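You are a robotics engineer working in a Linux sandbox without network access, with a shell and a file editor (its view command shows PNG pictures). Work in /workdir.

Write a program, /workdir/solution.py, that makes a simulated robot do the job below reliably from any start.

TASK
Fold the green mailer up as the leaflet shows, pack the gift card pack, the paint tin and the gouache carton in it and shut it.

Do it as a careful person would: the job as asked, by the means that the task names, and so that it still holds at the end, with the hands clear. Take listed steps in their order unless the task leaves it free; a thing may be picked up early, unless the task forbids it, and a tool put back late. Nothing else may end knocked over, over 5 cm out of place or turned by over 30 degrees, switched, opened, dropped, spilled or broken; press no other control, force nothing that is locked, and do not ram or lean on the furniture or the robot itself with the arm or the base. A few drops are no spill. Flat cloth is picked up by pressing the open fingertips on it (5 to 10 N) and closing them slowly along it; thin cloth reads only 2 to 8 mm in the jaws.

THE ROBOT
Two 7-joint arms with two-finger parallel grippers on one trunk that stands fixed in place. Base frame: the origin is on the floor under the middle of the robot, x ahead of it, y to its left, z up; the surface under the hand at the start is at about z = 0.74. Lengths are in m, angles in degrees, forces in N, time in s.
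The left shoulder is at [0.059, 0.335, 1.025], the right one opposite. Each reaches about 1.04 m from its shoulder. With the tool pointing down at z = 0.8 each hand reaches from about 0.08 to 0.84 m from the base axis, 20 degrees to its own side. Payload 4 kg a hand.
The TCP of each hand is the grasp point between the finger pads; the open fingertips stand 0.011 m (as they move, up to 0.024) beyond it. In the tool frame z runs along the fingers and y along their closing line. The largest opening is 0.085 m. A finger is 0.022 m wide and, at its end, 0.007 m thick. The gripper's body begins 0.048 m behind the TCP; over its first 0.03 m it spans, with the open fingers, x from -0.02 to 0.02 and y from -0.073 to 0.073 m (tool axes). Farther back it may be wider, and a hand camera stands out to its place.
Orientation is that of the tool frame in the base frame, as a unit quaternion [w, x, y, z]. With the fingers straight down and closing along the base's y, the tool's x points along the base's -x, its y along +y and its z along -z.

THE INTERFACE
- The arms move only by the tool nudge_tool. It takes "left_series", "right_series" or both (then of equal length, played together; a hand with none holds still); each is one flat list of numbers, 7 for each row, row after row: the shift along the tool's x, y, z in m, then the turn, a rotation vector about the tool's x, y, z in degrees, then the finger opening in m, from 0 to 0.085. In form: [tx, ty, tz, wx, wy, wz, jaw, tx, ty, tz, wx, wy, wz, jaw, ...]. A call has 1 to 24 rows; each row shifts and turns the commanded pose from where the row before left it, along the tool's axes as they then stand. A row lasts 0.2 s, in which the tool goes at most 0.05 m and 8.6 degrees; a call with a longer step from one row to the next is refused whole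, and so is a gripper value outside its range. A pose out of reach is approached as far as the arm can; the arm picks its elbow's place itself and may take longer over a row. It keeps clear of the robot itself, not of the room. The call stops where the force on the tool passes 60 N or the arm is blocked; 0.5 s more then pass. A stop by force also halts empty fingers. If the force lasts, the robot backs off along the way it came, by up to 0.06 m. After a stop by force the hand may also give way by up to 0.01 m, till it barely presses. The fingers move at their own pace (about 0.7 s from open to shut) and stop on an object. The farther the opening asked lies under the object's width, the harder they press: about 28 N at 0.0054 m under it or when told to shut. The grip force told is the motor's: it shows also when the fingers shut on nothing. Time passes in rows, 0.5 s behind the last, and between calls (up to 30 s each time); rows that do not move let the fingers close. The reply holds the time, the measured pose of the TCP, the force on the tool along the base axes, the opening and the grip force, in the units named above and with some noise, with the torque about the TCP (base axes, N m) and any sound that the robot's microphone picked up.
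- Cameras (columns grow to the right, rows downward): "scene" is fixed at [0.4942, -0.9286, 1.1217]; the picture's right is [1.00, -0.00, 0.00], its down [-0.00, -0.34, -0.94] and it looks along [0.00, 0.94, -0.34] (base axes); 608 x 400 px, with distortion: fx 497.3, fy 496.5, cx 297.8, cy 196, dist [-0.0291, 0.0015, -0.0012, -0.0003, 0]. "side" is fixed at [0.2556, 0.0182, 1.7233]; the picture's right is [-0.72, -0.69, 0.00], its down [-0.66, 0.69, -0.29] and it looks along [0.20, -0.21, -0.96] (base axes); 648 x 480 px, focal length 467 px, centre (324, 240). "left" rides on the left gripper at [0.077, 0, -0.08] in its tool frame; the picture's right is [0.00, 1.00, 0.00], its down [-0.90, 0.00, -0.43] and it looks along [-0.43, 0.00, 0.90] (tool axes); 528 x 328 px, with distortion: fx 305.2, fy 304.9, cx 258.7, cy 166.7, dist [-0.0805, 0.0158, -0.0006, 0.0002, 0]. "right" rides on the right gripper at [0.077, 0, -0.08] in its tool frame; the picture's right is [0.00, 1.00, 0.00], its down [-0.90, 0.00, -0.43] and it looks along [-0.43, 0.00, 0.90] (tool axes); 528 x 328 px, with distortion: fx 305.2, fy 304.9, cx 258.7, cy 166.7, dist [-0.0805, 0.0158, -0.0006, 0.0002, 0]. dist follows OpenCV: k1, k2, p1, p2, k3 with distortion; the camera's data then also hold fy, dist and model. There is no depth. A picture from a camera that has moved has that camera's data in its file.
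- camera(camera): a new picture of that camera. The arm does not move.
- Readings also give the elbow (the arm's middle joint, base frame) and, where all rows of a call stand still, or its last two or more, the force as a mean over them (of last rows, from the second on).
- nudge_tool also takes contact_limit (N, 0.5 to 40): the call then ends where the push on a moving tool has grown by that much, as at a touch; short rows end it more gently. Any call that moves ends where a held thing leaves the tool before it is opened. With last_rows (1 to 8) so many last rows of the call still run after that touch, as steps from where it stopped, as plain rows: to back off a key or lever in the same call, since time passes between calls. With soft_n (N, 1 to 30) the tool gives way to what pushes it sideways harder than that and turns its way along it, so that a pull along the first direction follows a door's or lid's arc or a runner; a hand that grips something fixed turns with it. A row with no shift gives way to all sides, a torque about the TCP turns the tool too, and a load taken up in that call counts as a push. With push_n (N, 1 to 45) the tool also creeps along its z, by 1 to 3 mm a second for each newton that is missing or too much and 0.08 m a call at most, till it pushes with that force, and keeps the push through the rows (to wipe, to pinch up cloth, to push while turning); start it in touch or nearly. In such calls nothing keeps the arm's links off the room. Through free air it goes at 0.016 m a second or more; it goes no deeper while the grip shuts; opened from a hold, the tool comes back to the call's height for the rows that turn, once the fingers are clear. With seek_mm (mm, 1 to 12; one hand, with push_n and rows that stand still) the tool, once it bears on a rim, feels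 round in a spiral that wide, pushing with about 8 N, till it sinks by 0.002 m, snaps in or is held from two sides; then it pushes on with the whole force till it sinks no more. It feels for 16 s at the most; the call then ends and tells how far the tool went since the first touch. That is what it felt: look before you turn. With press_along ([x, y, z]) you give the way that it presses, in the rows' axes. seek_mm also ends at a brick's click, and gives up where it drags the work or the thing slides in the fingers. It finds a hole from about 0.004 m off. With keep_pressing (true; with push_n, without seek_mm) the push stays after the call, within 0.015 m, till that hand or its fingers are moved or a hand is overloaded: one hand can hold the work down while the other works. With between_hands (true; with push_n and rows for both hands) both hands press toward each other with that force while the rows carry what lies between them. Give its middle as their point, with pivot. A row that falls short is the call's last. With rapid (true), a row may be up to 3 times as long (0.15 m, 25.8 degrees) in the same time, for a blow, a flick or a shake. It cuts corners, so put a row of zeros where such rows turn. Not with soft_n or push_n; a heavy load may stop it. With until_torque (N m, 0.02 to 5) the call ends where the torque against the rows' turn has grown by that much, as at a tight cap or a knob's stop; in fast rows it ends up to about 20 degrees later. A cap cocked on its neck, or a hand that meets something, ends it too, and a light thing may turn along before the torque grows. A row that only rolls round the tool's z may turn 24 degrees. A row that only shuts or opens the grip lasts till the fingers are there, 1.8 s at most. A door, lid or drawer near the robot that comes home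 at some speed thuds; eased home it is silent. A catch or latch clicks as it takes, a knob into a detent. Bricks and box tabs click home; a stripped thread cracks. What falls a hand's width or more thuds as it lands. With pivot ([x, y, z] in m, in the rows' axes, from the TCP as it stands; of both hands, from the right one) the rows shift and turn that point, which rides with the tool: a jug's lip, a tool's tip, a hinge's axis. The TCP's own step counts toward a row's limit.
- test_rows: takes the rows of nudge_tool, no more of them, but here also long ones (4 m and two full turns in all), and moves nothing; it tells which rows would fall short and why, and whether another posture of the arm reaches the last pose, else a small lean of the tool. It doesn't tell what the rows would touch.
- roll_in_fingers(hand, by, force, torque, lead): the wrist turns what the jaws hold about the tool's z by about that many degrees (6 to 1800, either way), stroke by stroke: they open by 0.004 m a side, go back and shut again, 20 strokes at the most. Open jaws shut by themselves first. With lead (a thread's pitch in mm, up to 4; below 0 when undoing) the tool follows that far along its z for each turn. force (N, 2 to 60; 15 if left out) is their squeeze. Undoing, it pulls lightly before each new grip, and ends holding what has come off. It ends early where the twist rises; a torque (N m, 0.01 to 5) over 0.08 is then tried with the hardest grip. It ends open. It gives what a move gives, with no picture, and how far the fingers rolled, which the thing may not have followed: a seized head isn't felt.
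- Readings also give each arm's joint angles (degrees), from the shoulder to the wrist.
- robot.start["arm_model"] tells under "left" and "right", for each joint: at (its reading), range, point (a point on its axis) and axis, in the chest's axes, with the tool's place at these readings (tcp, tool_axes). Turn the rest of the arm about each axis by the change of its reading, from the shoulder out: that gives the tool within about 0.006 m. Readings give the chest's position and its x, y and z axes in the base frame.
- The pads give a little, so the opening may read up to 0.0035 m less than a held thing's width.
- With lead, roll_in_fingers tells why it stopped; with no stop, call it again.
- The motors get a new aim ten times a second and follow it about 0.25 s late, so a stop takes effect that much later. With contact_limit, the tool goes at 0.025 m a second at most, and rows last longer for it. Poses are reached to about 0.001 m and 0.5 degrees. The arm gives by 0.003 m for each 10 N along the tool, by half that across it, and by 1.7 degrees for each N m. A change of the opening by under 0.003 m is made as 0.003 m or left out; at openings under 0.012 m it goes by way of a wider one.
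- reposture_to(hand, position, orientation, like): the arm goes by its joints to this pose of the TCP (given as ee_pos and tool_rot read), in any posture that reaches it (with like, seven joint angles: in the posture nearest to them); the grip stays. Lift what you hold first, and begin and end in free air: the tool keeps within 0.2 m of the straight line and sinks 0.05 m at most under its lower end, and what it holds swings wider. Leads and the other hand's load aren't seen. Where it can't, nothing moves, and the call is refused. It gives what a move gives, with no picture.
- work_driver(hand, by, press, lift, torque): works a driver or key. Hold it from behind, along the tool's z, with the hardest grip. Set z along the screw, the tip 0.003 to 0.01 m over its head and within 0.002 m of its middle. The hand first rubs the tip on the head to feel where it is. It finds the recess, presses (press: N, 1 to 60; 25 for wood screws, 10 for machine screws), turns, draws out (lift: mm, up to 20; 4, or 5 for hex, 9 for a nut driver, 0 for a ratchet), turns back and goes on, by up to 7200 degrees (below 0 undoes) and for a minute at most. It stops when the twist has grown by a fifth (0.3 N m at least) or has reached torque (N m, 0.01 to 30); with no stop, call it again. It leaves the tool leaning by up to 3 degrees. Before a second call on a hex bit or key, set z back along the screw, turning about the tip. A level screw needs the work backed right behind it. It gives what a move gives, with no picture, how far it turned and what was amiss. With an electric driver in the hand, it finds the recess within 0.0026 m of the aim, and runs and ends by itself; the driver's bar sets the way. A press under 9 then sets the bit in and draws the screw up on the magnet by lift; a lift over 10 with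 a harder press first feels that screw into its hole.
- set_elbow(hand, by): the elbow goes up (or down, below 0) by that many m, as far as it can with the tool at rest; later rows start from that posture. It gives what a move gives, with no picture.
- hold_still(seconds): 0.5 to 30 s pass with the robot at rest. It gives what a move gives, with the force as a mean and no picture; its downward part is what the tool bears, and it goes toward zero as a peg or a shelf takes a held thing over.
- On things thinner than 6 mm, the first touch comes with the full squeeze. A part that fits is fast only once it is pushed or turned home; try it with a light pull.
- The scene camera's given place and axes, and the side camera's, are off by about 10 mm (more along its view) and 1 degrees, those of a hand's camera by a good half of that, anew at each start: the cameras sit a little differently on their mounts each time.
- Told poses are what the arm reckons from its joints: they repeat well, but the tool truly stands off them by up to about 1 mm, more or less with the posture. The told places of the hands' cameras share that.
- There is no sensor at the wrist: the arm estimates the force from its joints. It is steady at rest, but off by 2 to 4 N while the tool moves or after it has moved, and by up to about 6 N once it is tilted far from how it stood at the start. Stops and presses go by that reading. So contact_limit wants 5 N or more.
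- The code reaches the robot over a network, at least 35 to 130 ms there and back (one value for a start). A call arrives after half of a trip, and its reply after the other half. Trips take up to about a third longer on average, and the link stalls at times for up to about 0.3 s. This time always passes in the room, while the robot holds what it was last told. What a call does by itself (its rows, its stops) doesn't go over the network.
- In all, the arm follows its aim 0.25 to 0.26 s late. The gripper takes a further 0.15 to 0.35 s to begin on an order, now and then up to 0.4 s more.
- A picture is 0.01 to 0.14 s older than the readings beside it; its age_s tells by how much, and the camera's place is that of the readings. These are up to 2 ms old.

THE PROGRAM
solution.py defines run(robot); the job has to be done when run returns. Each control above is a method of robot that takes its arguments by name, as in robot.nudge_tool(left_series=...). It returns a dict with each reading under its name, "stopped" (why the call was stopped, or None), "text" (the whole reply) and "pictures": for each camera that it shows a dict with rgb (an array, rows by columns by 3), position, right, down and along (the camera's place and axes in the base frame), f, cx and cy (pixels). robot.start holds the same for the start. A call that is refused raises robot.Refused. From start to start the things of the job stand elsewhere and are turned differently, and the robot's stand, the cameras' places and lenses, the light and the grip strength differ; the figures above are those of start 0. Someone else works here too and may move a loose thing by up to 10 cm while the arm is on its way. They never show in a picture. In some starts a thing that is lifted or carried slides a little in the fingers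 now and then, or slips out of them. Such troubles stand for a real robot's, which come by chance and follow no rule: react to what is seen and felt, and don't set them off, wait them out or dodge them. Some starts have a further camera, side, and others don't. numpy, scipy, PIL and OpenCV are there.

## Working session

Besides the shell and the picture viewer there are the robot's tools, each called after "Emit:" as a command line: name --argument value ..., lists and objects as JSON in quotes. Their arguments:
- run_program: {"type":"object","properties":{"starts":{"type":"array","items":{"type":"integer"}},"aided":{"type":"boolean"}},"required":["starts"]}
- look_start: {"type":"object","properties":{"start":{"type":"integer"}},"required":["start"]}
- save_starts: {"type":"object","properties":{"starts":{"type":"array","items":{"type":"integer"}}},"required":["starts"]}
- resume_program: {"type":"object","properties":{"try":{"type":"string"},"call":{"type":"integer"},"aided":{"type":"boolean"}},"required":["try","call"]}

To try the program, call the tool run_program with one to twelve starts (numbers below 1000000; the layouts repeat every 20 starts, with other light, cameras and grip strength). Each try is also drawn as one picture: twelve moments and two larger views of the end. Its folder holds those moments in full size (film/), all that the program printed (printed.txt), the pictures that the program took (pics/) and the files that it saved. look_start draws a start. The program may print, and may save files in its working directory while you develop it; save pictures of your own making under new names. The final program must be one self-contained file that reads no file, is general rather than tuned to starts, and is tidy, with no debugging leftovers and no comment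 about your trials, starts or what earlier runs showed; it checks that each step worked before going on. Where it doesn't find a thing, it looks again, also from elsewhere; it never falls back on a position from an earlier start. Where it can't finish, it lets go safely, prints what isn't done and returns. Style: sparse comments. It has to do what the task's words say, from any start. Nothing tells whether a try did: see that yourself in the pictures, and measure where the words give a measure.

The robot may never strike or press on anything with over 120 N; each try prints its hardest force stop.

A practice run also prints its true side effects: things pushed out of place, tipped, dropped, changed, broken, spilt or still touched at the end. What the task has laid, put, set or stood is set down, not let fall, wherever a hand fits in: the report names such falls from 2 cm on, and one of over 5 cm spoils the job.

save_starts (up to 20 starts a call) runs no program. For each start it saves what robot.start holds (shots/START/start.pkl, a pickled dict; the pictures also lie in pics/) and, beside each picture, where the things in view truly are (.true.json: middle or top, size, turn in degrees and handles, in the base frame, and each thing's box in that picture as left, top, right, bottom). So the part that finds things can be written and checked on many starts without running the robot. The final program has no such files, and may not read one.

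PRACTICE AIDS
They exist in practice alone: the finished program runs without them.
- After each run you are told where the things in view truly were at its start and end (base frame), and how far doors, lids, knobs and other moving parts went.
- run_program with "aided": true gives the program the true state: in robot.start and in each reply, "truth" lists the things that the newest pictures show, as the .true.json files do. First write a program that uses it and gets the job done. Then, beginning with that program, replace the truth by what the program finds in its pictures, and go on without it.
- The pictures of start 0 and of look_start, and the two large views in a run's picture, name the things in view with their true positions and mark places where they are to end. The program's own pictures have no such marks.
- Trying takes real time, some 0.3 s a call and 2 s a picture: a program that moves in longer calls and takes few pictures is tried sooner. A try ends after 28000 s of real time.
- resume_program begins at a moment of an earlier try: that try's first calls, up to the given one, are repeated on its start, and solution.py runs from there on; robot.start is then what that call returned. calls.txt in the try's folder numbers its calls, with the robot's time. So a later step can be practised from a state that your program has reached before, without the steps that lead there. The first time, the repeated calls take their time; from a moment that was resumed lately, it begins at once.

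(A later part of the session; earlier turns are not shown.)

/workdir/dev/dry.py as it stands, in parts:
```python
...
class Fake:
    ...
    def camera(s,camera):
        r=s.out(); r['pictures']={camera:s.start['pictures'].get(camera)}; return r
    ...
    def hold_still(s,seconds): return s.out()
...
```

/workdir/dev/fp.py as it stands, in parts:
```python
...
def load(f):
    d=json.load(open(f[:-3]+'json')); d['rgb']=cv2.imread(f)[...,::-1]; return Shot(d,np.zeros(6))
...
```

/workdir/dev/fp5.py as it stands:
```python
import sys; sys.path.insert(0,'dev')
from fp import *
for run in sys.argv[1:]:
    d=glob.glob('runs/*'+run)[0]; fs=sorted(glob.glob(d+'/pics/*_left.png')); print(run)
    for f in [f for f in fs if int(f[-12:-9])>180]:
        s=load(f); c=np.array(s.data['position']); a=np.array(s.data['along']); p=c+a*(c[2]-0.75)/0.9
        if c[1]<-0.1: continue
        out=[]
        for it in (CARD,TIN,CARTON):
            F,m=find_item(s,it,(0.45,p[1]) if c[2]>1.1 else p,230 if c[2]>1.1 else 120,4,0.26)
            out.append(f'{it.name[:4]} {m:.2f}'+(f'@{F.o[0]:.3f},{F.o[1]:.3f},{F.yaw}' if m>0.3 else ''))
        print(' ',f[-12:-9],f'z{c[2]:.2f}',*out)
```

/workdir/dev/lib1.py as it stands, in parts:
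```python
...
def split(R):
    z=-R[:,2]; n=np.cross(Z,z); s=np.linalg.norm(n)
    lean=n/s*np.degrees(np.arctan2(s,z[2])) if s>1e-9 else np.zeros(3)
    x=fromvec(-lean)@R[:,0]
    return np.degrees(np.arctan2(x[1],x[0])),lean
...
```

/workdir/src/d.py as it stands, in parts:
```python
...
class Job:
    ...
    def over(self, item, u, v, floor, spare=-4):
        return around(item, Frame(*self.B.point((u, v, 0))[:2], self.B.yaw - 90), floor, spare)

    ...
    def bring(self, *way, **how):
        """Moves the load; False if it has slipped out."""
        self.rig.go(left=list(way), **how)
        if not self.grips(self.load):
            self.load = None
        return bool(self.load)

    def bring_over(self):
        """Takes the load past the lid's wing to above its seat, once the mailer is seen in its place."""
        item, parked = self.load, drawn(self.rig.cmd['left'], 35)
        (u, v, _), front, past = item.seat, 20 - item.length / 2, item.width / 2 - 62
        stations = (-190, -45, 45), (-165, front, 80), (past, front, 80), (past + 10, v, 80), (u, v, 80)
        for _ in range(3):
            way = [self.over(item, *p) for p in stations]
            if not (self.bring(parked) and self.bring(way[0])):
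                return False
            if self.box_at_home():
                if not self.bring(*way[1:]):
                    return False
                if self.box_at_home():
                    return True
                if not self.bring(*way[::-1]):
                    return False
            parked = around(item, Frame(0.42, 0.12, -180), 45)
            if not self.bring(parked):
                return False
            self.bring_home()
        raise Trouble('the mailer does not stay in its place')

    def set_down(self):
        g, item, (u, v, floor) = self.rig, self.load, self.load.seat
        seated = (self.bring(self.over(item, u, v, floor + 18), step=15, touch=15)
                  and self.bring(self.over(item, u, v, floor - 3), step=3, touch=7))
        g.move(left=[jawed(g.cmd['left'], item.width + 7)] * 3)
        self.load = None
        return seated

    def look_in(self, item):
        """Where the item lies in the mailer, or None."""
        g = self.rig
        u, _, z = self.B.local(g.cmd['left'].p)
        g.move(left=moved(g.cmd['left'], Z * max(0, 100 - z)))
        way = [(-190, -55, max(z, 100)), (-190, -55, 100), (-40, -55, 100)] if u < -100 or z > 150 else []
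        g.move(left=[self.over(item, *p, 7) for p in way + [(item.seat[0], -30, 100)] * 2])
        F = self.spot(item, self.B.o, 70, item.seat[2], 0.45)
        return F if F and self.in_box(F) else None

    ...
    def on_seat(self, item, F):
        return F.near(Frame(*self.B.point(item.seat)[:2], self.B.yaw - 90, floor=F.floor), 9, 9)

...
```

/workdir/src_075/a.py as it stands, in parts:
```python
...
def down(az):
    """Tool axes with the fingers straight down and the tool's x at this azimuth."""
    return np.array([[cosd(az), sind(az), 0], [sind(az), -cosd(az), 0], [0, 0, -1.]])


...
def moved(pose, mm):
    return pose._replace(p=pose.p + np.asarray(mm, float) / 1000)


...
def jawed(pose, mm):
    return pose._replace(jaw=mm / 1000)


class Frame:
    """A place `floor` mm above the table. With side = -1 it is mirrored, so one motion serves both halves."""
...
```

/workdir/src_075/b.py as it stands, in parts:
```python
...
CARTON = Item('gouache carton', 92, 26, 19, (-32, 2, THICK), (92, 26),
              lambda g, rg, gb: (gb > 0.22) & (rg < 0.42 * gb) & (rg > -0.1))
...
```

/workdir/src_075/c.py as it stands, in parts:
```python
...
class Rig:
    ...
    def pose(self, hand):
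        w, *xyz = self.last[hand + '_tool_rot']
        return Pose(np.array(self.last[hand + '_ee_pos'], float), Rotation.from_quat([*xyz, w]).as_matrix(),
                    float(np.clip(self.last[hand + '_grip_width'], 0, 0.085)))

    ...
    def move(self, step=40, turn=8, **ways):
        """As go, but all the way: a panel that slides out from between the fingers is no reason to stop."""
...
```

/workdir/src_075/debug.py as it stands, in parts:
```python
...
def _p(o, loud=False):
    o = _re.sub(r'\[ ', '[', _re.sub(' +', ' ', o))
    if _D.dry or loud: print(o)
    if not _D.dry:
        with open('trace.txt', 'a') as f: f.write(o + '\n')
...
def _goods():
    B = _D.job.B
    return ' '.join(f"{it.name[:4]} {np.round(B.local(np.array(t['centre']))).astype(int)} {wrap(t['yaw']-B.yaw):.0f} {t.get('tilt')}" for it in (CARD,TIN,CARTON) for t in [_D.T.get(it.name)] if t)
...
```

View /workdir/v/s134.png

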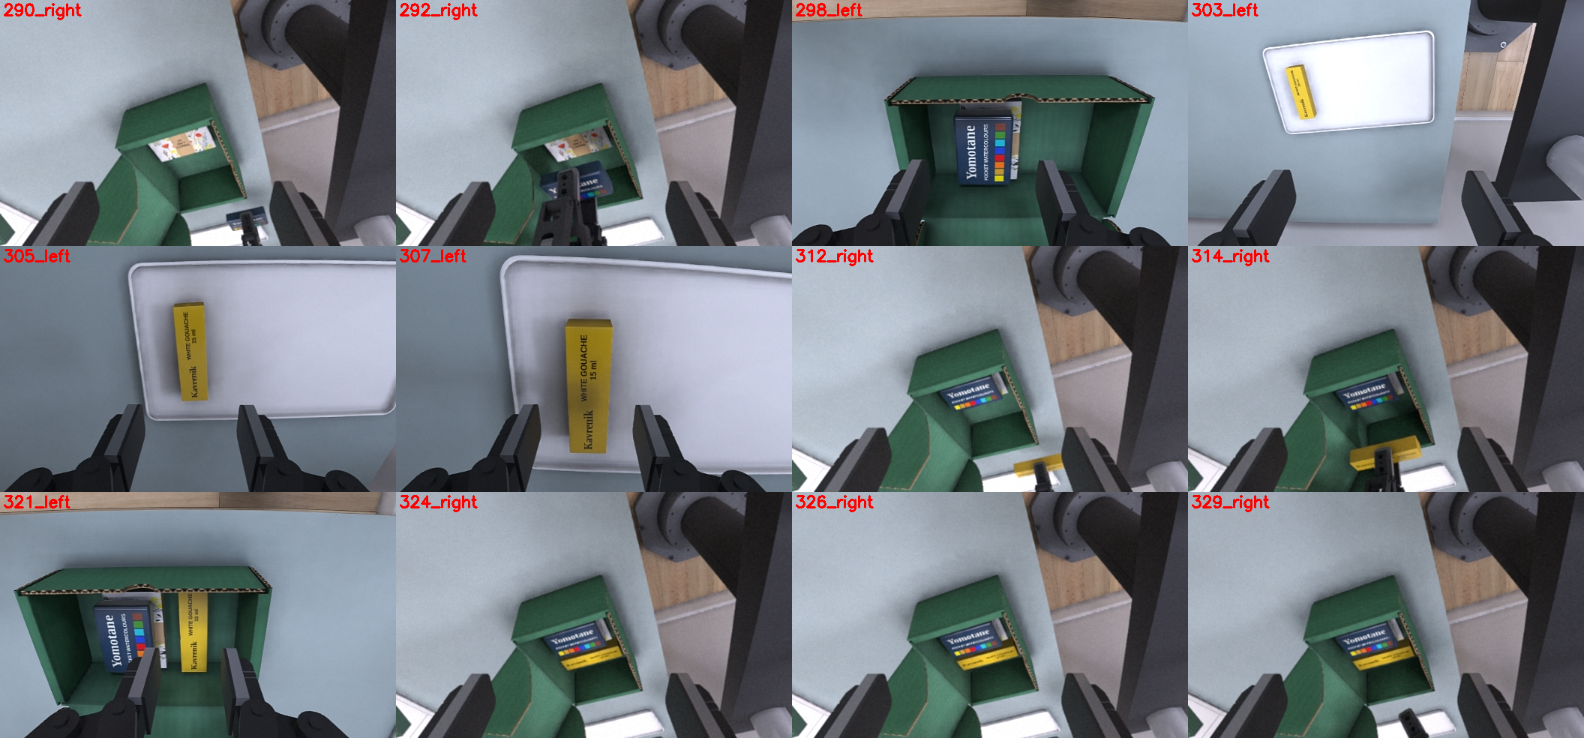

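```bash
cd /workdir && cat mk.py; cat src/debug.py | head -80; for d in runs/079_start12* runs/080_start13*; do python3 - "$d" <<'E'
import sys,re
d=sys.argv[1]
c=[l.split() for l in open(d+'/calls.txt')]
s=''.join({'nudge_tool':'.','camera':'C','reposture_to':'R','set_elbow':'E'}[x[3]] for x in c)
t=[float(x[1]) for x in c]
out=[]
for m in re.finditer(r'C\.C(?=\.{5,}C)',s):
    i=m.end()
    if i>200: out.append(f'{c[i+1][0]}:{t[i+1]-t[i]:.1f}')
print(d[5:],*out)
E
done
cat > solution.py <<'E'
def run(robot):
    print(robot.start['stopped'])
    print(robot.start['text'][:1500])
E
```

```text
#!/usr/bin/env python3
"""mk.py final | mk.py dbg [-x extra.py] [-r rundir time first_step]"""
import sys,pickle,glob,os
a=sys.argv[1:]
src=''.join(open(f'src/{k}.py').read() for k in 'abcd')
if a[0]!='final':
    dbg=open('src/debug.py').read()
    if '-x' in a: dbg=dbg.replace('#EXTRA',open(a[a.index('-x')+1]).read())
    if '-r' in a:
        run,t,first=a[a.index('-r')+1:][:3]; d=glob.glob(f'runs/*{run}')[0]; t=float(t)
        calls=[l.split() for l in open(d+'/calls.txt')]
        c=min([c for c in calls if c[3]=='nudge_tool'],key=lambda c:abs(float(c[1])-t)); print('try',os.path.basename(d),'call',c[0],c[1])
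        L=pickle.load(open(d+'/log.pkl','rb')); k=min(L,key=lambda k:abs(k-float(c[1]))); assert abs(k-float(c[1]))<0.5,k
        import re
        names=re.findall(r'job\.(\w+)\)',src[src.index('def run('):src.index('for i, (_, step)')])
        dbg=dbg.replace('RESUME = None','RESUME = '+repr(L[k]['state'])).replace('SKIP = ()','SKIP = '+repr(names[:names.index(first)]))
        pickle.dump(L[k]['start'],open('v/resume.pkl','wb'))
    src+=dbg
open('solution.py','w').write(src)


# ======== development trace (not part of the final program)
import sys as _sys, re as _re, pickle as _pickle, copy as _copy
np.set_printoptions(suppress=True, linewidth=200)
RESUME = None
class _D:
    job = None; T = {}; fresh = {}; n = 0; log = {}; dry = False; tol = 4
def _p(o, loud=False):
    o = _re.sub(r'\[ ', '[', _re.sub(' +', ' ', o))
    if _D.dry or loud: print(o)
    if not _D.dry:
        with open('trace.txt', 'a') as f: f.write(o + '\n')
def _where():
    f = _sys._getframe(1); out = []
    while f:
        if isinstance(f.f_locals.get('self'), Job) and not f.f_code.co_name.startswith(('_', '<', 'unmoved', 'box_at', 'watch', 'spot')) and f.f_code.co_name != 'bring': out.append(f'{f.f_code.co_name}:{f.f_lineno}')
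        f = f.f_back
    return out[0] if out else ''
def _truth():
    m = _D.T.get('green mailer'); B = _D.job.B
    if not m or B is None: return ''
    e = B.local(np.array(m['centre']))
    o = f"| box {e[0]:.0f},{e[1]:.0f},{wrap(m['yaw']-B.yaw):.0f}" + (f" tilt {m['tilt']}" if m.get('tilt') else '') + ' '
    return o + ' '.join(''.join(w[0] for w in k.split()) + f"={t['now']:.0f}" for k, t in sorted(_D.fresh.items()) if 'now' in t and abs(t['now']) > 1.5 and not (abs(t['now']-90) < _D.tol and ('wall' in k or 'ear' in k)))
def _goods():
    B = _D.job.B
    return ' '.join(f"{it.name[:4]} {np.round(B.local(np.array(t['centre']))).astype(int)} {wrap(t['yaw']-B.yaw):.0f} {t.get('tilt')}" for it in (CARD,TIN,CARTON) for t in [_D.T.get(it.name)] if t)
class _Spy:
    def __init__(s, robot): s.r = robot; s.start = robot.start; s.Refused = robot.Refused; s.take(robot.start); _D.dry = type(robot).__name__ == 'Fake'
    def take(s, r):
        if r.get('truth'):
            _D.fresh = {t['name'].replace('green mailer ', ''): t for t in r['truth']}; _D.T.update(_D.fresh)
        return r
    def __getattr__(s, k):
        def call(**kw):
            _D.n += 1; r = s.take(getattr(s.r, k)(**kw))
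            if k == 'nudge_tool':
                notes = [l[:150] for l in r['text'].split('\n') if not _re.match(r'(left_|right_|time|chest|stops so far|(left|right) joints allow)', l) and 'as was asked' not in l]
                if notes: _p(f'   NOTE {_D.n} {notes}')
            return r
        return call
def _keep():
    j = _D.job; g = j.rig
    if _D.dry: return
    st = dict(cmd={h: (p.tolist(), R.tolist(), float(w)) for h, (p, R, w) in g.cmd.items()}, aim={h: (p.tolist(), R.tolist(), float(w)) for h, (p, R, w) in g.aim.items()},
              steady=list(g.steady), mounts={h: m.tolist() for h, m in g.mounts.items()}, B=j.B and [float(x) for x in (*j.B.o[:2], j.B.yaw)], edge=j.edge and float(j.edge))
    _D.log[round(g.last['time'], 1)] = dict(state=st, start={**{k: v for k, v in g.last.items() if k != 'pictures'}, 'truth': list(_D.T.values()), 'pictures': {}})
    if _D.n % 10 == 0 or _D.n < 0: _dump()
def _dump():
    if not _D.dry: _pickle.dump(_D.log, open('log.pkl', 'wb'))
_go = Rig.go
def _spy_go(self, *a, **kw):
    r = _go(self, *a, **kw); B = _D.job.B or Frame(0, 0, 0)
    o = f"[{_D.n}] t={self.last['time']:.1f} {_where()}"
    for h in HANDS:
        if h in kw or h in self.steady:
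            p, R, w = self.pose(h); F = self.force(h) @ B.R; e = (p - self.aim[h].p) @ B.R * 1000
            o += f" | {h[0]}" + (f" {np.round(B.local(p + R[:, 2] * tip_reach(w))).astype(int)}" if h in kw else '') + (f" e={np.round(e).astype(int)}" if np.abs(e).max() > 2.5 else '') + (f" F={np.round(F).astype(int)}" if np.abs(F).max() > 4.5 else '') + (f" T={np.round(np.array(self.last[h + '_ft_torque']) @ R, 2)}" if r and 'grasp' in o else '') + f" w={w*1000:.1f}"
    if self.last['left_elbow'][1] > 0.42: o += f" ELBOW {self.last['left_elbow'][1]:.2f}"
    _p(o + ' ' + (_goods() if any(k in o for k in ('approach', 'drag', 'pick', 'bring_over', 'pack', 'grasp', 'set_down', 'look_in', 'reseat')) else _truth())); _keep()
    return r
Rig.go = _spy_go
_fit = fit
def fit(shots, B, model, mounts=()):
    F, q = _fit(shots, B, model, mounts); m = _D.T.get('green mailer')
    _p(f"   FIT {_where()} share {q:.2f} shift {np.round(B.local(F.o)[:2], 1)} {wrap(F.yaw-B.yaw):.1f}" + (f" truth-fit {np.round(F.local(np.array(m['centre']))[:2], 1)} {wrap(m['yaw']-F.yaw):.1f}" if m else '') + (f" {np.round(mounts, 1).tolist()}" if len(mounts) else ''))
    return F, q
_find = find_item
def find_item(shot, item, *a):
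    F, q = _find(shot, item, *a); t = _D.T.get(item.name)
    _p(f"   ITEM {_where()} {item.name} floor {F.floor} match {q:.2f} at {np.round(F.o[:2], 3)} {F.yaw}" + (f" truth-fit {np.round(F.local(np.array(t['centre'])), 1)} {wrap(2*(t['yaw']-F.yaw))/2:.0f} tilt {t.get('tilt')}" if t else ''))
    return F, q
_best = best_angle
def best_angle(*a):
    r = _best(*a); _p(f"   ANGLE {_where()} {r}"); return r
_close = Job.close_lid
def _spy_close(self):
    r = _close(self); _p(f"   PROUD {r:.1f}"); return r
Job.close_lid = _spy_close
079_start120 221:2.0 242:2.2 268:2.0
079_start121 231:2.0 260:2.1 281:2.3
079_start122 223:2.1 244:2.2 265:2.2
079_start123 216:2.5 237:2.0 258:2.3
079_start124 220:2.0 241:2.2 262:2.3
079_start125 246:2.0 267:2.2 288:2.0
079_start126 210:2.2 231:1.9 252:2.0
079_start127 229:2.0 250:2.1 271:2.5
079_start128 217:2.2 238:2.0 259:2.2
079_start129 250:2.2 271:2.0 292:2.1
080_start130 222:2.5 243:2.5 264:2.0
080_start131 216:2.0 242:2.2 263:2.1
080_start132 218:2.3 239:2.2 260:2.4
080_start133 221:2.2 242:2.2 263:2.4
080_start134 232:2.4 253:2.2 274:1.3
080_start135 215:2.3 236:2.6 257:2.4
080_start136 230:2.5 251:2.2 272:2.0
080_start137 230:2.5 251:2.2 272:2.0
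080_start138 217:2.4 238:2.1 259:2.4
080_start139 220:2.3 249:2.2 270:2.0
```

Emit:
resume_program --try "080_start134" --call 274 --aided true

```text
start 134: the program ran to its end; ended at 507 s after 0 calls; force stops 0; side effects: kit gouache is still touched; picture: runs/081_start134/film.png
truly, at the start (base frame, m): green mailer middle [0.484, -0.192, 0.741], turned -160.0 degrees; gift card pack middle [0.507, 0.187, 0.752], turned -87.0 degrees; green mailer inside top [0.485, -0.195, 0.743], turned -160.0 degrees; paint tin middle [0.417, 0.179, 0.752], turned -82.0 degrees; gouache carton middle [0.589, 0.195, 0.753], turned -83.0 degrees; green mailer back wall middle [0.513, -0.272, 0.741], turned to -0.0 degrees (shut 90.0, open 0.0); green mailer right back ear middle [0.41, -0.307, 0.741], turned to 0.0 degrees (shut 90.0, open 0.0); goods tray middle [0.502, 0.187, 0.745], turned -85.0 degrees; green mailer right outer wall middle [0.371, -0.232, 0.741], turned to -0.0 degrees (shut 90.0, open 0.0); green mailer lid middle [0.541, -0.351, 0.741], turned to -0.0 degrees (shut 90.0, open 0.0); green mailer left back ear middle [0.615, -0.234, 0.741], turned to 0.0 degrees (shut 90.0, open 0.0); green mailer front wall middle [0.455, -0.111, 0.741], turned to 0.0 degrees (shut 90.0, open 0.0); green mailer right lid wing middle [0.447, -0.385, 0.741], turned to 0.0 degrees (shut 90.0, open 0.0); green mailer left outer wall middle [0.597, -0.151, 0.741], turned to -0.0 degrees (shut 90.0, open 0.0); green mailer right wall top middle [0.338, -0.244, 0.741], turned to -0.0 degrees (shut 90.0, open 0.0); green mailer right front ear middle [0.353, -0.149, 0.741], turned to -0.0 degrees (shut 90.0, open 0.0)
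truly, at the end (base frame, m): green mailer middle [0.419, -0.213, 0.741], turned -89.0 degrees; gift card pack middle [0.424, -0.232, 0.751], turned -180.0 degrees; green mailer inside top [0.423, -0.213, 0.743], turned -89.0 degrees; paint tin middle [0.425, -0.238, 0.767], turned -180.0 degrees; gouache carton middle [0.426, -0.177, 0.773], turned 180.0 degrees; green mailer left wall top middle [0.418, -0.127, 0.804], turned to 92.8 degrees (shut 90.0, open 0.0); green mailer left inner wall middle [0.418, -0.131, 0.773], turned to 86.5 degrees (shut 90.0, open 0.0); green mailer left outer wall middle [0.418, -0.124, 0.773], turned to 89.6 degrees (shut 90.0, open 0.0); green mailer left back ear middle [0.448, -0.127, 0.772], turned to 89.5 degrees (shut 90.0, open 0.0); green mailer back wall middle [0.473, -0.212, 0.773], turned to 89.0 degrees (shut 90.0, open 0.0); green mailer left front ear middle [0.388, -0.128, 0.772], turned to 89.5 degrees (shut 90.0, open 0.0); green mailer front wall middle [0.365, -0.213, 0.773], turned to 90.2 degrees (shut 90.0, open 0.0); green mailer left lid wing middle [0.48, -0.138, 0.861], turned to 96.5 degrees (shut 90.0, open 0.0); green mailer lid middle [0.501, -0.212, 0.849], turned to -30.0 degrees (shut 90.0, open 0.0); green mailer right inner wall middle [0.419, -0.294, 0.773], turned to 88.2 degrees (shut 90.0, open 0.0); green mailer right wall top middle [0.419, -0.298, 0.804], turned to 91.2 degrees (shut 90.0, open 0.0)
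truly, parts that move: green mailer back wall turns from 90 (shut) to 0 (open) degrees: -0 at the start, -0 to 162 on the way, 89 at the end; green mailer right back ear turns from 90 (shut) to 0 (open) degrees: 0 at the start, -76.8 to 150 on the way, 89.5 at the end; green mailer right outer wall turns from 90 (shut) to 0 (open) degrees: -0 at the start, -0.1 to 90.4 on the way, 89.6 at the end; green mailer lid turns from 90 (shut) to 0 (open) degrees: -0 at the start, -59.8 to 3.1 on the way, -30 at the end; green mailer left back ear turns from 90 (shut) to 0 (open) degrees: 0 at the start, -76.8 to 155.7 on the way, 89.5 at the end; green mailer front wall turns from 90 (shut) to 0 (open) degrees: 0 at the start, 0 to 104.8 on the way, 90.2 at the end; green mailer right lid wing turns from 90 (shut) to 0 (open) degrees: 0 at the start, 0 to 172 on the way, 97.6 at the end; green mailer left outer wall turns from 90 (shut) to 0 (open) degrees: -0 at the start, -0 to 90.4 on the way, 89.6 at the end
stopped in row 3 (left hand): the force on the tool changed by as much as was asked; the commanded pose now lies on the row's line, as far along as the tool got
time: 506.7
left_ee_pos: [0.4232, -0.1774, 0.794]
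left_tool_rot: [-0.001, 0.0, 1.0, 0.001]
left_contact_force: [-0.4, 2.0, 1.3]
left_ft_torque: [-0.12, -0.04, 0.19]
left_grip_width: 0.0255
left_grip_force: 10.9
left_joint angles: [38.8, 62.2, -37.7, 61.8, 36.0, 66.8, 105.3]
left_elbow: [0.3531, 0.1029, 1.2249]
right_ee_pos: [0.3741, -0.3626, 0.9259]
right_tool_rot: [0.111, -0.565, 0.81, 0.11]
right_contact_force: [1.1, -1.0, -0.2]
right_ft_torque: [0.16, 0.22, -0.16]
right_grip_width: 0.0847
right_grip_force: 0.1
right_joint angles: [-25.5, 12.9, -2.5, 120.3, -21.5, 52.9, -73.3]
right_elbow: [0.142, -0.375, 1.435]
left joints allow a turn about the tool's z of: [80.0, -330.0]
chest position: [0.0001, -0.0001, 1.0249]
chest axes: [[1.0, 0.0, 0.0], [0.0, 1.0, 0.0], [0.0, 0.0, 1.0]]
stopped in row 3 (left hand): the force on the tool changed by as much as was asked; the commanded pose now lies on the row's line, as far along as the tool got
```

```bash
cd /workdir && cp solution_078.py solution.py
```

```text
(no output)
```

```bash
cd /workdir && cat > solution.py <<'E'
def run(robot):
    r = robot.start
    print(r['stopped'], r['left_ee_pos'], r['left_contact_force'], r['left_ft_torque'], r['left_grip_width'])
    for c in ('right', 'left', 'scene'):
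        t = robot.camera(camera=c)
    r = robot.hold_still(seconds=1)
    print(r['left_ee_pos'], r['left_contact_force'], r['left_ft_torque'])
E
```

```text
(no output)
```

Emit:
resume_program --try "080_start134" --call 273 --aided true

```text
start 134: the program ran to its end; ended at 507 s after 4 calls; force stops 0; side effects: kit gouache is still touched; picture: runs/082_start134/film.png
truly, at the start (base frame, m): green mailer middle [0.484, -0.192, 0.741], turned -160.0 degrees; gift card pack middle [0.507, 0.187, 0.752], turned -87.0 degrees; green mailer inside top [0.485, -0.195, 0.743], turned -160.0 degrees; paint tin middle [0.417, 0.179, 0.752], turned -82.0 degrees; gouache carton middle [0.589, 0.195, 0.753], turned -83.0 degrees; green mailer back wall middle [0.513, -0.272, 0.741], turned to -0.0 degrees (shut 90.0, open 0.0); green mailer right back ear middle [0.41, -0.307, 0.741], turned to 0.0 degrees (shut 90.0, open 0.0); goods tray middle [0.502, 0.187, 0.745], turned -85.0 degrees; green mailer right outer wall middle [0.371, -0.232, 0.741], turned to -0.0 degrees (shut 90.0, open 0.0); green mailer lid middle [0.541, -0.351, 0.741], turned to -0.0 degrees (shut 90.0, open 0.0); green mailer left back ear middle [0.615, -0.234, 0.741], turned to 0.0 degrees (shut 90.0, open 0.0); green mailer front wall middle [0.455, -0.111, 0.741], turned to 0.0 degrees (shut 90.0, open 0.0); green mailer right lid wing middle [0.447, -0.385, 0.741], turned to 0.0 degrees (shut 90.0, open 0.0); green mailer left outer wall middle [0.597, -0.151, 0.741], turned to -0.0 degrees (shut 90.0, open 0.0); green mailer right wall top middle [0.338, -0.244, 0.741], turned to -0.0 degrees (shut 90.0, open 0.0); green mailer right front ear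 middle [0.353, -0.149, 0.741], turned to -0.0 degrees (shut 90.0, open 0.0)
truly, at the end (base frame, m): green mailer middle [0.419, -0.213, 0.741], turned -89.0 degrees; gift card pack middle [0.424, -0.232, 0.751], turned -180.0 degrees; green mailer inside top [0.423, -0.213, 0.743], turned -89.0 degrees; paint tin middle [0.425, -0.238, 0.767], turned -180.0 degrees; gouache carton middle [0.426, -0.177, 0.774], turned 180.0 degrees; green mailer left wall top middle [0.418, -0.127, 0.804], turned to 92.8 degrees (shut 90.0, open 0.0); green mailer left inner wall middle [0.418, -0.131, 0.773], turned to 86.5 degrees (shut 90.0, open 0.0); green mailer left outer wall middle [0.418, -0.124, 0.773], turned to 89.6 degrees (shut 90.0, open 0.0); green mailer left back ear middle [0.448, -0.127, 0.772], turned to 89.5 degrees (shut 90.0, open 0.0); green mailer back wall middle [0.473, -0.212, 0.773], turned to 89.9 degrees (shut 90.0, open 0.0); green mailer left front ear middle [0.388, -0.128, 0.772], turned to 89.5 degrees (shut 90.0, open 0.0); green mailer front wall middle [0.365, -0.213, 0.773], turned to 90.2 degrees (shut 90.0, open 0.0); green mailer left lid wing middle [0.478, -0.138, 0.862], turned to 96.5 degrees (shut 90.0, open 0.0); green mailer lid middle [0.499, -0.212, 0.85], turned to -29.9 degrees (shut 90.0, open 0.0); green mailer right inner wall middle [0.419, -0.294, 0.773], turned to 88.2 degrees (shut 90.0, open 0.0); green mailer right wall top middle [0.419, -0.298, 0.804], turned to 91.2 degrees (shut 90.0, open 0.0)
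truly, parts that move: green mailer back wall turns from 90 (shut) to 0 (open) degrees: -0 at the start, -0 to 162 on the way, 89.9 at the end; green mailer right back ear turns from 90 (shut) to 0 (open) degrees: 0 at the start, -76.8 to 150 on the way, 89.5 at the end; green mailer right outer wall turns from 90 (shut) to 0 (open) degrees: -0 at the start, -0.1 to 90.4 on the way, 89.6 at the end; green mailer lid turns from 90 (shut) to 0 (open) degrees: -0 at the start, -59.8 to 3.1 on the way, -29.9 at the end; green mailer left back ear turns from 90 (shut) to 0 (open) degrees: 0 at the start, -76.8 to 155.7 on the way, 89.5 at the end; green mailer front wall turns from 90 (shut) to 0 (open) degrees: 0 at the start, 0 to 104.8 on the way, 90.2 at the end; green mailer right lid wing turns from 90 (shut) to 0 (open) degrees: 0 at the start, 0 to 172 on the way, 97.6 at the end; green mailer left outer wall turns from 90 (shut) to 0 (open) degrees: -0 at the start, -0 to 90.4 on the way, 89.6 at the end
None [0.4229, -0.1774, 0.7952] [-0.8, 3.0, 6.2] [-0.11, 0.03, 0.18] 0.0255
[0.4229, -0.1774, 0.7952] [-0.8, 2.6, 6.2] [-0.1, 0.02, 0.17]
```

```bash
cd /workdir && cp solution_078.py solution.py && ls runs/082_start134/pics | tail -8; sed -n 80,140p src/debug.py; python3 - <<'E'
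import glob,cv2,numpy as np
fs=sorted(glob.glob('runs/082_start134/pics/*.png'))
ims=[cv2.imread([f for f in fs if f.endswith(k+'.png')][-1]) for k in ('right','left')]
cv2.imwrite('v/s134b.png',np.hstack([cv2.resize(i,None,fx=1.5,fy=1.5) for i in ims]))
E
```

```text
317_right.json
317_right.png
318_left.json
318_left.png
319_scene.json
319_scene.png
Job.close_lid = _spy_close
_init = Job.__init__
def _spy_init(self, robot):
    _init(self, robot); _D.job = self; g = self.rig
    if RESUME:
        for k in ('cmd', 'aim'):
            for h, (p, R, w) in RESUME[k].items(): getattr(g, k)[h] = Pose(np.array(p), np.array(R), w)
        g.steady = set(RESUME['steady']); self.edge = RESUME['edge']; self.B = Frame(*RESUME['B']); self.clutter = np.array([[0.9, 0.9, TABLE]])
        for h in HANDS: g.mounts[h][:] = RESUME['mounts'][h]
Job.__init__ = _spy_init
SKIP = ()
for _k in SKIP: setattr(Job, _k, lambda self: None)
#EXTRA
_run = run
def run(robot):
    try: _run(_Spy(robot))
    finally:
        _dump()
        if _D.job.B is not None: _p('END ' + _truth() + ' ' + _goods(), True)
```

View /workdir/v/s134b.png

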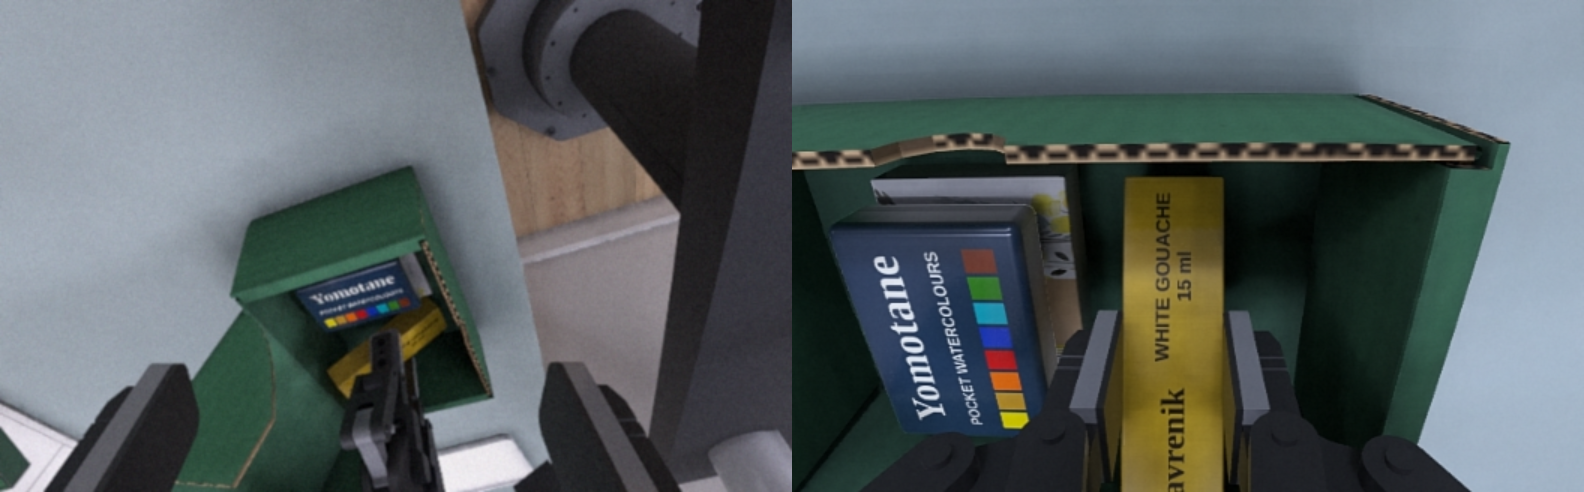

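```bash
cd /workdir && cp -r src src_078 && python3 - <<'E'
s=open('src/d.py').read()
old=s[s.index("    def set_down(self):"):s.index("    def look_in(self, item):")]
new='''    def set_down(self):
        """Lowers the load midway between the walls. Where one holds it up, the hand gives way and goes on down."""
        g, item, (u, v, floor) = self.rig, self.load, self.load.seat
        held = self.bring(self.over(item, u, 0, floor + 18), step=15, touch=15)
        for shift in (0, -6, 4, 0):
            seat = self.over(item, u, v + shift, floor - 3)
            high = (g.pose('left').p - seat.p)[2] * 1000
            if not held or high < 8:
                break
            held = self.bring(moved(seat, Z * high), seat, step=3, touch=7)
        g.move(left=[jawed(g.cmd['left'], item.width + 7)] * 3)
        self.load = None
        return held

'''
s=s.replace(old,new)
a='''        (u, v, _), front, past = item.seat, 20 - item.length / 2, item.width / 2 - 62
        stations = (-190, -45, 45), (-165, front, 80), (past, front, 80), (past + 10, v, 80), (u, v, 80)
'''
b='''        front, past = 20 - item.length / 2, item.width / 2 - 62
        stations = (-190, -45, 45), (-165, front, 80), (past, front, 80), (past + 10, 0, 80), (item.seat[0], 0, 80)
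'''
assert a in s
s=s.replace(a,b)
open('src/d.py','w').write(s)
E
cat > dev/x_wedge.py <<'E'
def _x(self):
    g = self.rig
    self.B = Frame(0.4212, -0.2094, -90); self.edge = 0.26
    g.cmd['left'] = g.aim['left'] = jawed(g.pose('left'), 22)
    self.load = CARTON
    _p('before ' + _goods(), True)
    _p(f'held {self.set_down()}', True)
    F = self.look_in(CARTON)
    _p(f'seat {F and self.on_seat(CARTON, F)} ' + _goods(), True)
for _k in ('survey', 'raise_front', 'raise_back', 'right_side', 'left_side', 'lid_parts', 'shut'): setattr(Job, _k, lambda self: None)
Job.pack_all = _x
E
./mk.py dbg -x dev/x_wedge.py; sed -n 175,240p src/b.py; python3 dev/fp5.py 079_start120
```

```text
    return points[gap_to_blank(B, points) > 14]


# Sizes in mm. `seat` is where the underside belongs in the mailer, the length running from front to back.
# `patch` is the size of the part that has `colour` (brightness, red/green, green/blue as logarithms).
Item = namedtuple('Item', 'name length width tall seat patch colour')
CARD = Item('gift card pack', 85, 54, 16, (20, 2, THICK), (24, 54),
            lambda g, rg, gb: (gb > 0.14) & (rg > 0.42 * gb) & (g > -1.2))
TIN = Item('paint tin', 72, 50, 17, (29, 2, THICK + 16), (72, 50),
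           lambda g, rg, gb: (g < -0.28) & (g > -1.5) & (gb < -0.04) & (rg < 0.1))
CARTON = Item('gouache carton', 92, 26, 19, (-32, 2, THICK), (92, 26),
              lambda g, rg, gb: (gb > 0.22) & (rg < 0.42 * gb) & (rg > -0.1))
CARD_FACE_DOWN = CARD._replace(patch=(85, 54), colour=None)
CELL = 1.5


def excess(image, inner, outer):
    return cv2.filter2D(np.float32(image), -1, inner / inner.sum() - outer / outer.sum())


def patch_match(mask, a, b, length, width):
    beyond = np.maximum(np.abs(a) - length / 2, np.abs(b) - width / 2)
    core, whole = [np.clip((m - beyond) / CELL + 0.5, 0, 1) for m in (0, 9)]
    return excess(mask, core, whole - core)


def pale_match(image, a, b, length, width):
    """How much darker it gets beyond the weakest of a rectangle's four sides."""
    sides = [(s * p - size / 2, np.abs(q) < other / 2 - 5)
             for p, q, size, other in ((a, b, length, width), (b, a, width, length)) for s in (1, -1)]
    return 1.25 * np.min([excess(image, *[run & (np.abs(d - gap) < 2.5) for gap in (-4, 4)]) for d, run in sides], 0)


def find_item(shot, item, near, span, floor, edge):
    """The frame (u along its length) of the item lying at height `floor` behind the table's edge, and its match."""
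    xs, ys = [c + np.arange(-span - 60, span + 60, CELL) / 1000 for c in near[:2]]
    im, ok = shot.plan(xs, ys, TABLE + (floor + 0.9 * item.tall) / 1000)
    plain = shot.rgb[(shot.green < GREEN / 2) & (shot.rgb.min(2) >= 0.7 * shot.rgb.max(2))]
    white = np.percentile(plain, 85, axis=0) + 1
    r, g, b = np.moveaxis(np.log(cv2.GaussianBlur(im, (0, 0), 0.8) / white + 0.03), 2, 0)
    ok &= xs[:, None] > edge + 0.02
    match, image = pale_match, r * ok
    if item.colour:
        match, image = patch_match, np.uint8(item.colour(g, r - g, g - b) & ok)
        for contour in cv2.findContours(image, cv2.RETR_EXTERNAL, cv2.CHAIN_APPROX_SIMPLE)[0]:
            if cv2.contourArea(contour) * CELL ** 2 < 1.6 * np.prod(item.patch):
                cv2.fillPoly(image, [contour], 1)
    k, best = np.arange(-42, 43) * CELL, (0, *near[:2], -90)
    for yaw in range(-200, -20, 2):
        score = match(image, k[:, None] * cosd(yaw) + k * sind(yaw), k * cosd(yaw) - k[:, None] * sind(yaw), *item.patch)
        i, j = np.unravel_index(score.argmax(), score.shape)
        best = max(best, (score[i, j], xs[i], ys[j], yaw))
    return Frame(*best[1:], floor=floor), best[0]


079_start120
  232 z1.01 gift 0.01 pain 0.00 goua 0.22
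  239 z1.13 gift 0.37@0.447,0.147,-88 pain 0.83@0.361,0.132,-78 goua 0.86@0.526,0.161,-80
  243 z1.13 gift 0.20 pain 0.84@0.365,0.129,-78 goua 0.64@0.529,0.158,-84
  246 z1.13 gift 0.58@0.451,0.149,-84 pain 0.09 goua 0.78@0.532,0.164,-78
  248 z0.94 gift 0.88@0.448,0.146,-82 pain 0.95@0.363,0.131,-78 goua 0.81@0.525,0.158,-80
  250 z0.87 gift 0.87@0.447,0.145,-82 pain 0.90@0.366,0.128,-76 goua 0.70@0.522,0.155,-86
  268 z1.13 gift 0.09 pain 0.83@0.361,0.132,-78 goua 0.85@0.526,0.161,-80
  270 z0.94 gift 0.07 pain 0.96@0.358,0.129,-78 goua 0.74@0.516,0.156,-90
  272 z0.87 gift 0.07 pain 0.92@0.358,0.127,-76 goua 0.05
  291 z1.13 gift 0.00 pain 0.10 goua 0.85@0.526,0.161,-78
  293 z0.95 gift 0.03 pain 0.00 goua 0.94@0.529,0.159,-78
  295 z0.88 gift 0.04 pain 0.00 goua 0.79@0.468,0.146,-74
  298 z0.95 gift 0.39@0.280,0.139,-166 pain 0.00 goua 0.95@0.463,0.147,-78
  300 z0.88 gift 0.04 pain 0.00 goua 0.94@0.464,0.145,-78
```

Emit:
resume_program --try "080_start134" --call 273 --aided true

```text
start 134: the program ran to its end; ended at 518 s after 9 calls; force stops 0; side effects: none; picture: runs/083_start134/film.png
truly, at the start (base frame, m): green mailer middle [0.484, -0.192, 0.741], turned -160.0 degrees; gift card pack middle [0.507, 0.187, 0.752], turned -87.0 degrees; green mailer inside top [0.485, -0.195, 0.743], turned -160.0 degrees; paint tin middle [0.417, 0.179, 0.752], turned -82.0 degrees; gouache carton middle [0.589, 0.195, 0.753], turned -83.0 degrees; green mailer back wall middle [0.513, -0.272, 0.741], turned to -0.0 degrees (shut 90.0, open 0.0); green mailer right back ear middle [0.41, -0.307, 0.741], turned to 0.0 degrees (shut 90.0, open 0.0); goods tray middle [0.502, 0.187, 0.745], turned -85.0 degrees; green mailer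 right outer wall middle [0.371, -0.232, 0.741], turned to -0.0 degrees (shut 90.0, open 0.0); green mailer lid middle [0.541, -0.351, 0.741], turned to -0.0 degrees (shut 90.0, open 0.0); green mailer left back ear middle [0.615, -0.234, 0.741], turned to 0.0 degrees (shut 90.0, open 0.0); green mailer front wall middle [0.455, -0.111, 0.741], turned to 0.0 degrees (shut 90.0, open 0.0); green mailer right lid wing middle [0.447, -0.385, 0.741], turned to 0.0 degrees (shut 90.0, open 0.0); green mailer left outer wall middle [0.597, -0.151, 0.741], turned to -0.0 degrees (shut 90.0, open 0.0); green mailer right wall top middle [0.338, -0.244, 0.741], turned to -0.0 degrees (shut 90.0, open 0.0); green mailer right front ear middle [0.353, -0.149, 0.741], turned to -0.0 degrees (shut 90.0, open 0.0)
truly, at the end (base frame, m): green mailer middle [0.421, -0.21, 0.741], turned -90.0 degrees; gift card pack middle [0.426, -0.232, 0.751], turned 180.0 degrees; green mailer inside top [0.425, -0.21, 0.743], turned -90.0 degrees; paint tin middle [0.426, -0.238, 0.767], turned 179.0 degrees; gouache carton middle [0.427, -0.176, 0.752], turned -180.0 degrees; green mailer left wall top middle [0.422, -0.125, 0.804], turned to 92.8 degrees (shut 90.0, open 0.0); green mailer left lid wing middle [0.484, -0.136, 0.862], turned to 96.4 degrees (shut 90.0, open 0.0); green mailer front wall middle [0.367, -0.21, 0.773], turned to 90.2 degrees (shut 90.0, open 0.0); green mailer left inner wall middle [0.422, -0.129, 0.773], turned to 86.5 degrees (shut 90.0, open 0.0); green mailer left outer wall middle [0.422, -0.122, 0.773], turned to 89.6 degrees (shut 90.0, open 0.0); green mailer lid middle [0.503, -0.211, 0.85], turned to -30.0 degrees (shut 90.0, open 0.0); green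 mailer left back ear middle [0.452, -0.125, 0.772], turned to 89.5 degrees (shut 90.0, open 0.0); green mailer back wall middle [0.475, -0.211, 0.773], turned to 89.2 degrees (shut 90.0, open 0.0); green mailer right wall top middle [0.42, -0.295, 0.804], turned to 91.2 degrees (shut 90.0, open 0.0); green mailer right lid wing middle [0.482, -0.285, 0.861], turned to 97.5 degrees (shut 90.0, open 0.0); green mailer tuck flap middle [0.52, -0.211, 0.921], turned to 49.8 degrees (shut 90.0, open 0.0)
truly, parts that move: green mailer back wall turns from 90 (shut) to 0 (open) degrees: -0 at the start, -0 to 89.9 on the way, 89.2 at the end; green mailer right back ear turns from 90 (shut) to 0 (open) degrees: 0 at the start, 0 to 0 on the way, 0 at the end; green mailer right outer wall turns from 90 (shut) to 0 (open) degrees: -0 at the start, -0 to -0 on the way, -0 at the end; green mailer lid turns from 90 (shut) to 0 (open) degrees: -0 at the start, -30 to -0 on the way, -30 at the end; green mailer left back ear turns from 90 (shut) to 0 (open) degrees: 0 at the start, 0 to 89.5 on the way, 89.5 at the end; green mailer front wall turns from 90 (shut) to 0 (open) degrees: 0 at the start, 0 to 90.2 on the way, 90.2 at the end; green mailer right lid wing turns from 90 (shut) to 0 (open) degrees: 0 at the start, 0 to 97.5 on the way, 97.5 at the end; green mailer left outer wall turns from 90 (shut) to 0 (open) degrees: -0 at the start, -0 to 89.6 on the way, 89.6 at the end
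before gift [23 3 11] -90 0 pain [29 4 27] -90 0 goua [-32 5 34] -90 30
held True
seat True gift [23 5 11] -90 0 pain [29 5 27] -91 0 goua [-33 6 12] -90 0
The mailer is folded, packed and shut.
END | box 1,-0,0 llw=96 l=-30 rlw=98 tf=50 gift [23 5 11] -90 0 pain [29 5 27] -91 0 goua [-33 6 12] -90 0
```

```bash
cd /workdir && cat runs/083_start134/trace.txt; cp solution_078.py solution.py
```

```text
before gift [23 3 11] -90 0 pain [29 4 27] -90 0 goua [-32 5 34] -90 30
[1] t=506.2 set_down:1080 | l [-32 2 31] F=[-3 2 10] w=25.5 gift [23 3 11] -90 0 pain [29 4 27] -90 0 goua [-32 5 34] -90 30
[2] t=507.9 set_down:1086 | l [-32 2 30] e=[0 0 22] w=25.5 gift [23 4 11] -90 0 pain [29 4 27] -90 0 goua [-32 5 33] -90 28
[3] t=509.9 set_down:1086 | l [-32 -3 26] e=[-1 1 18] w=25.5 gift [24 2 11] -89 0 pain [30 2 27] -89 0 goua [-33 0 30] -90 19
[4] t=512.0 set_down:1086 | l [-32 5 23] e=[0 -1 15] w=25.5 gift [23 7 11] -92 0 pain [29 7 27] -92 0 goua [-32 9 26] -90 18
[5] t=514.0 set_down:1086 | l [-31 2 11] e=[1 0 4] F=[0 2 7] w=25.5 gift [23 5 11] -91 0 pain [29 5 27] -91 0 goua [-31 6 15] -90 3
[6] t=516.0 set_down:1087 | l [-31 2 12] e=[2 0 4] w=32.9 gift [24 5 11] -90 0 pain [29 5 27] -91 0 goua [-32 6 12] -90 0
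held True
[7] t=517.0 look_in:1095 | l [-31 1 77] w=33.3 gift [23 5 11] -90 0 pain [29 5 27] -91 0 goua [-33 6 12] -90 0
[8] t=518.2 look_in:1097 | l [-31 -31 109] w=33.3 gift [23 5 11] -90 0 pain [29 5 27] -91 0 goua [-33 6 12] -90 0
 ITEM look_in:1098 gouache carton floor 2.7 match 0.81 at [0.428 -0.179] -180 truth-fit [0.7 -2.9 9.3] 0 tilt 0
 ITEM look_in:1098 gouache carton floor 65 match 0.54 at [0.383 -0.179] -186 truth-fit [-43.8 -7.5 -53. ] 6 tilt 0
seat True gift [23 5 11] -90 0 pain [29 5 27] -91 0 goua [-33 6 12] -90 0
END | box 1,-0,0 llw=96 l=-30 rlw=98 tf=50 gift [23 5 11] -90 0 pain [29 5 27] -91 0 goua [-33 6 12] -90 0
```

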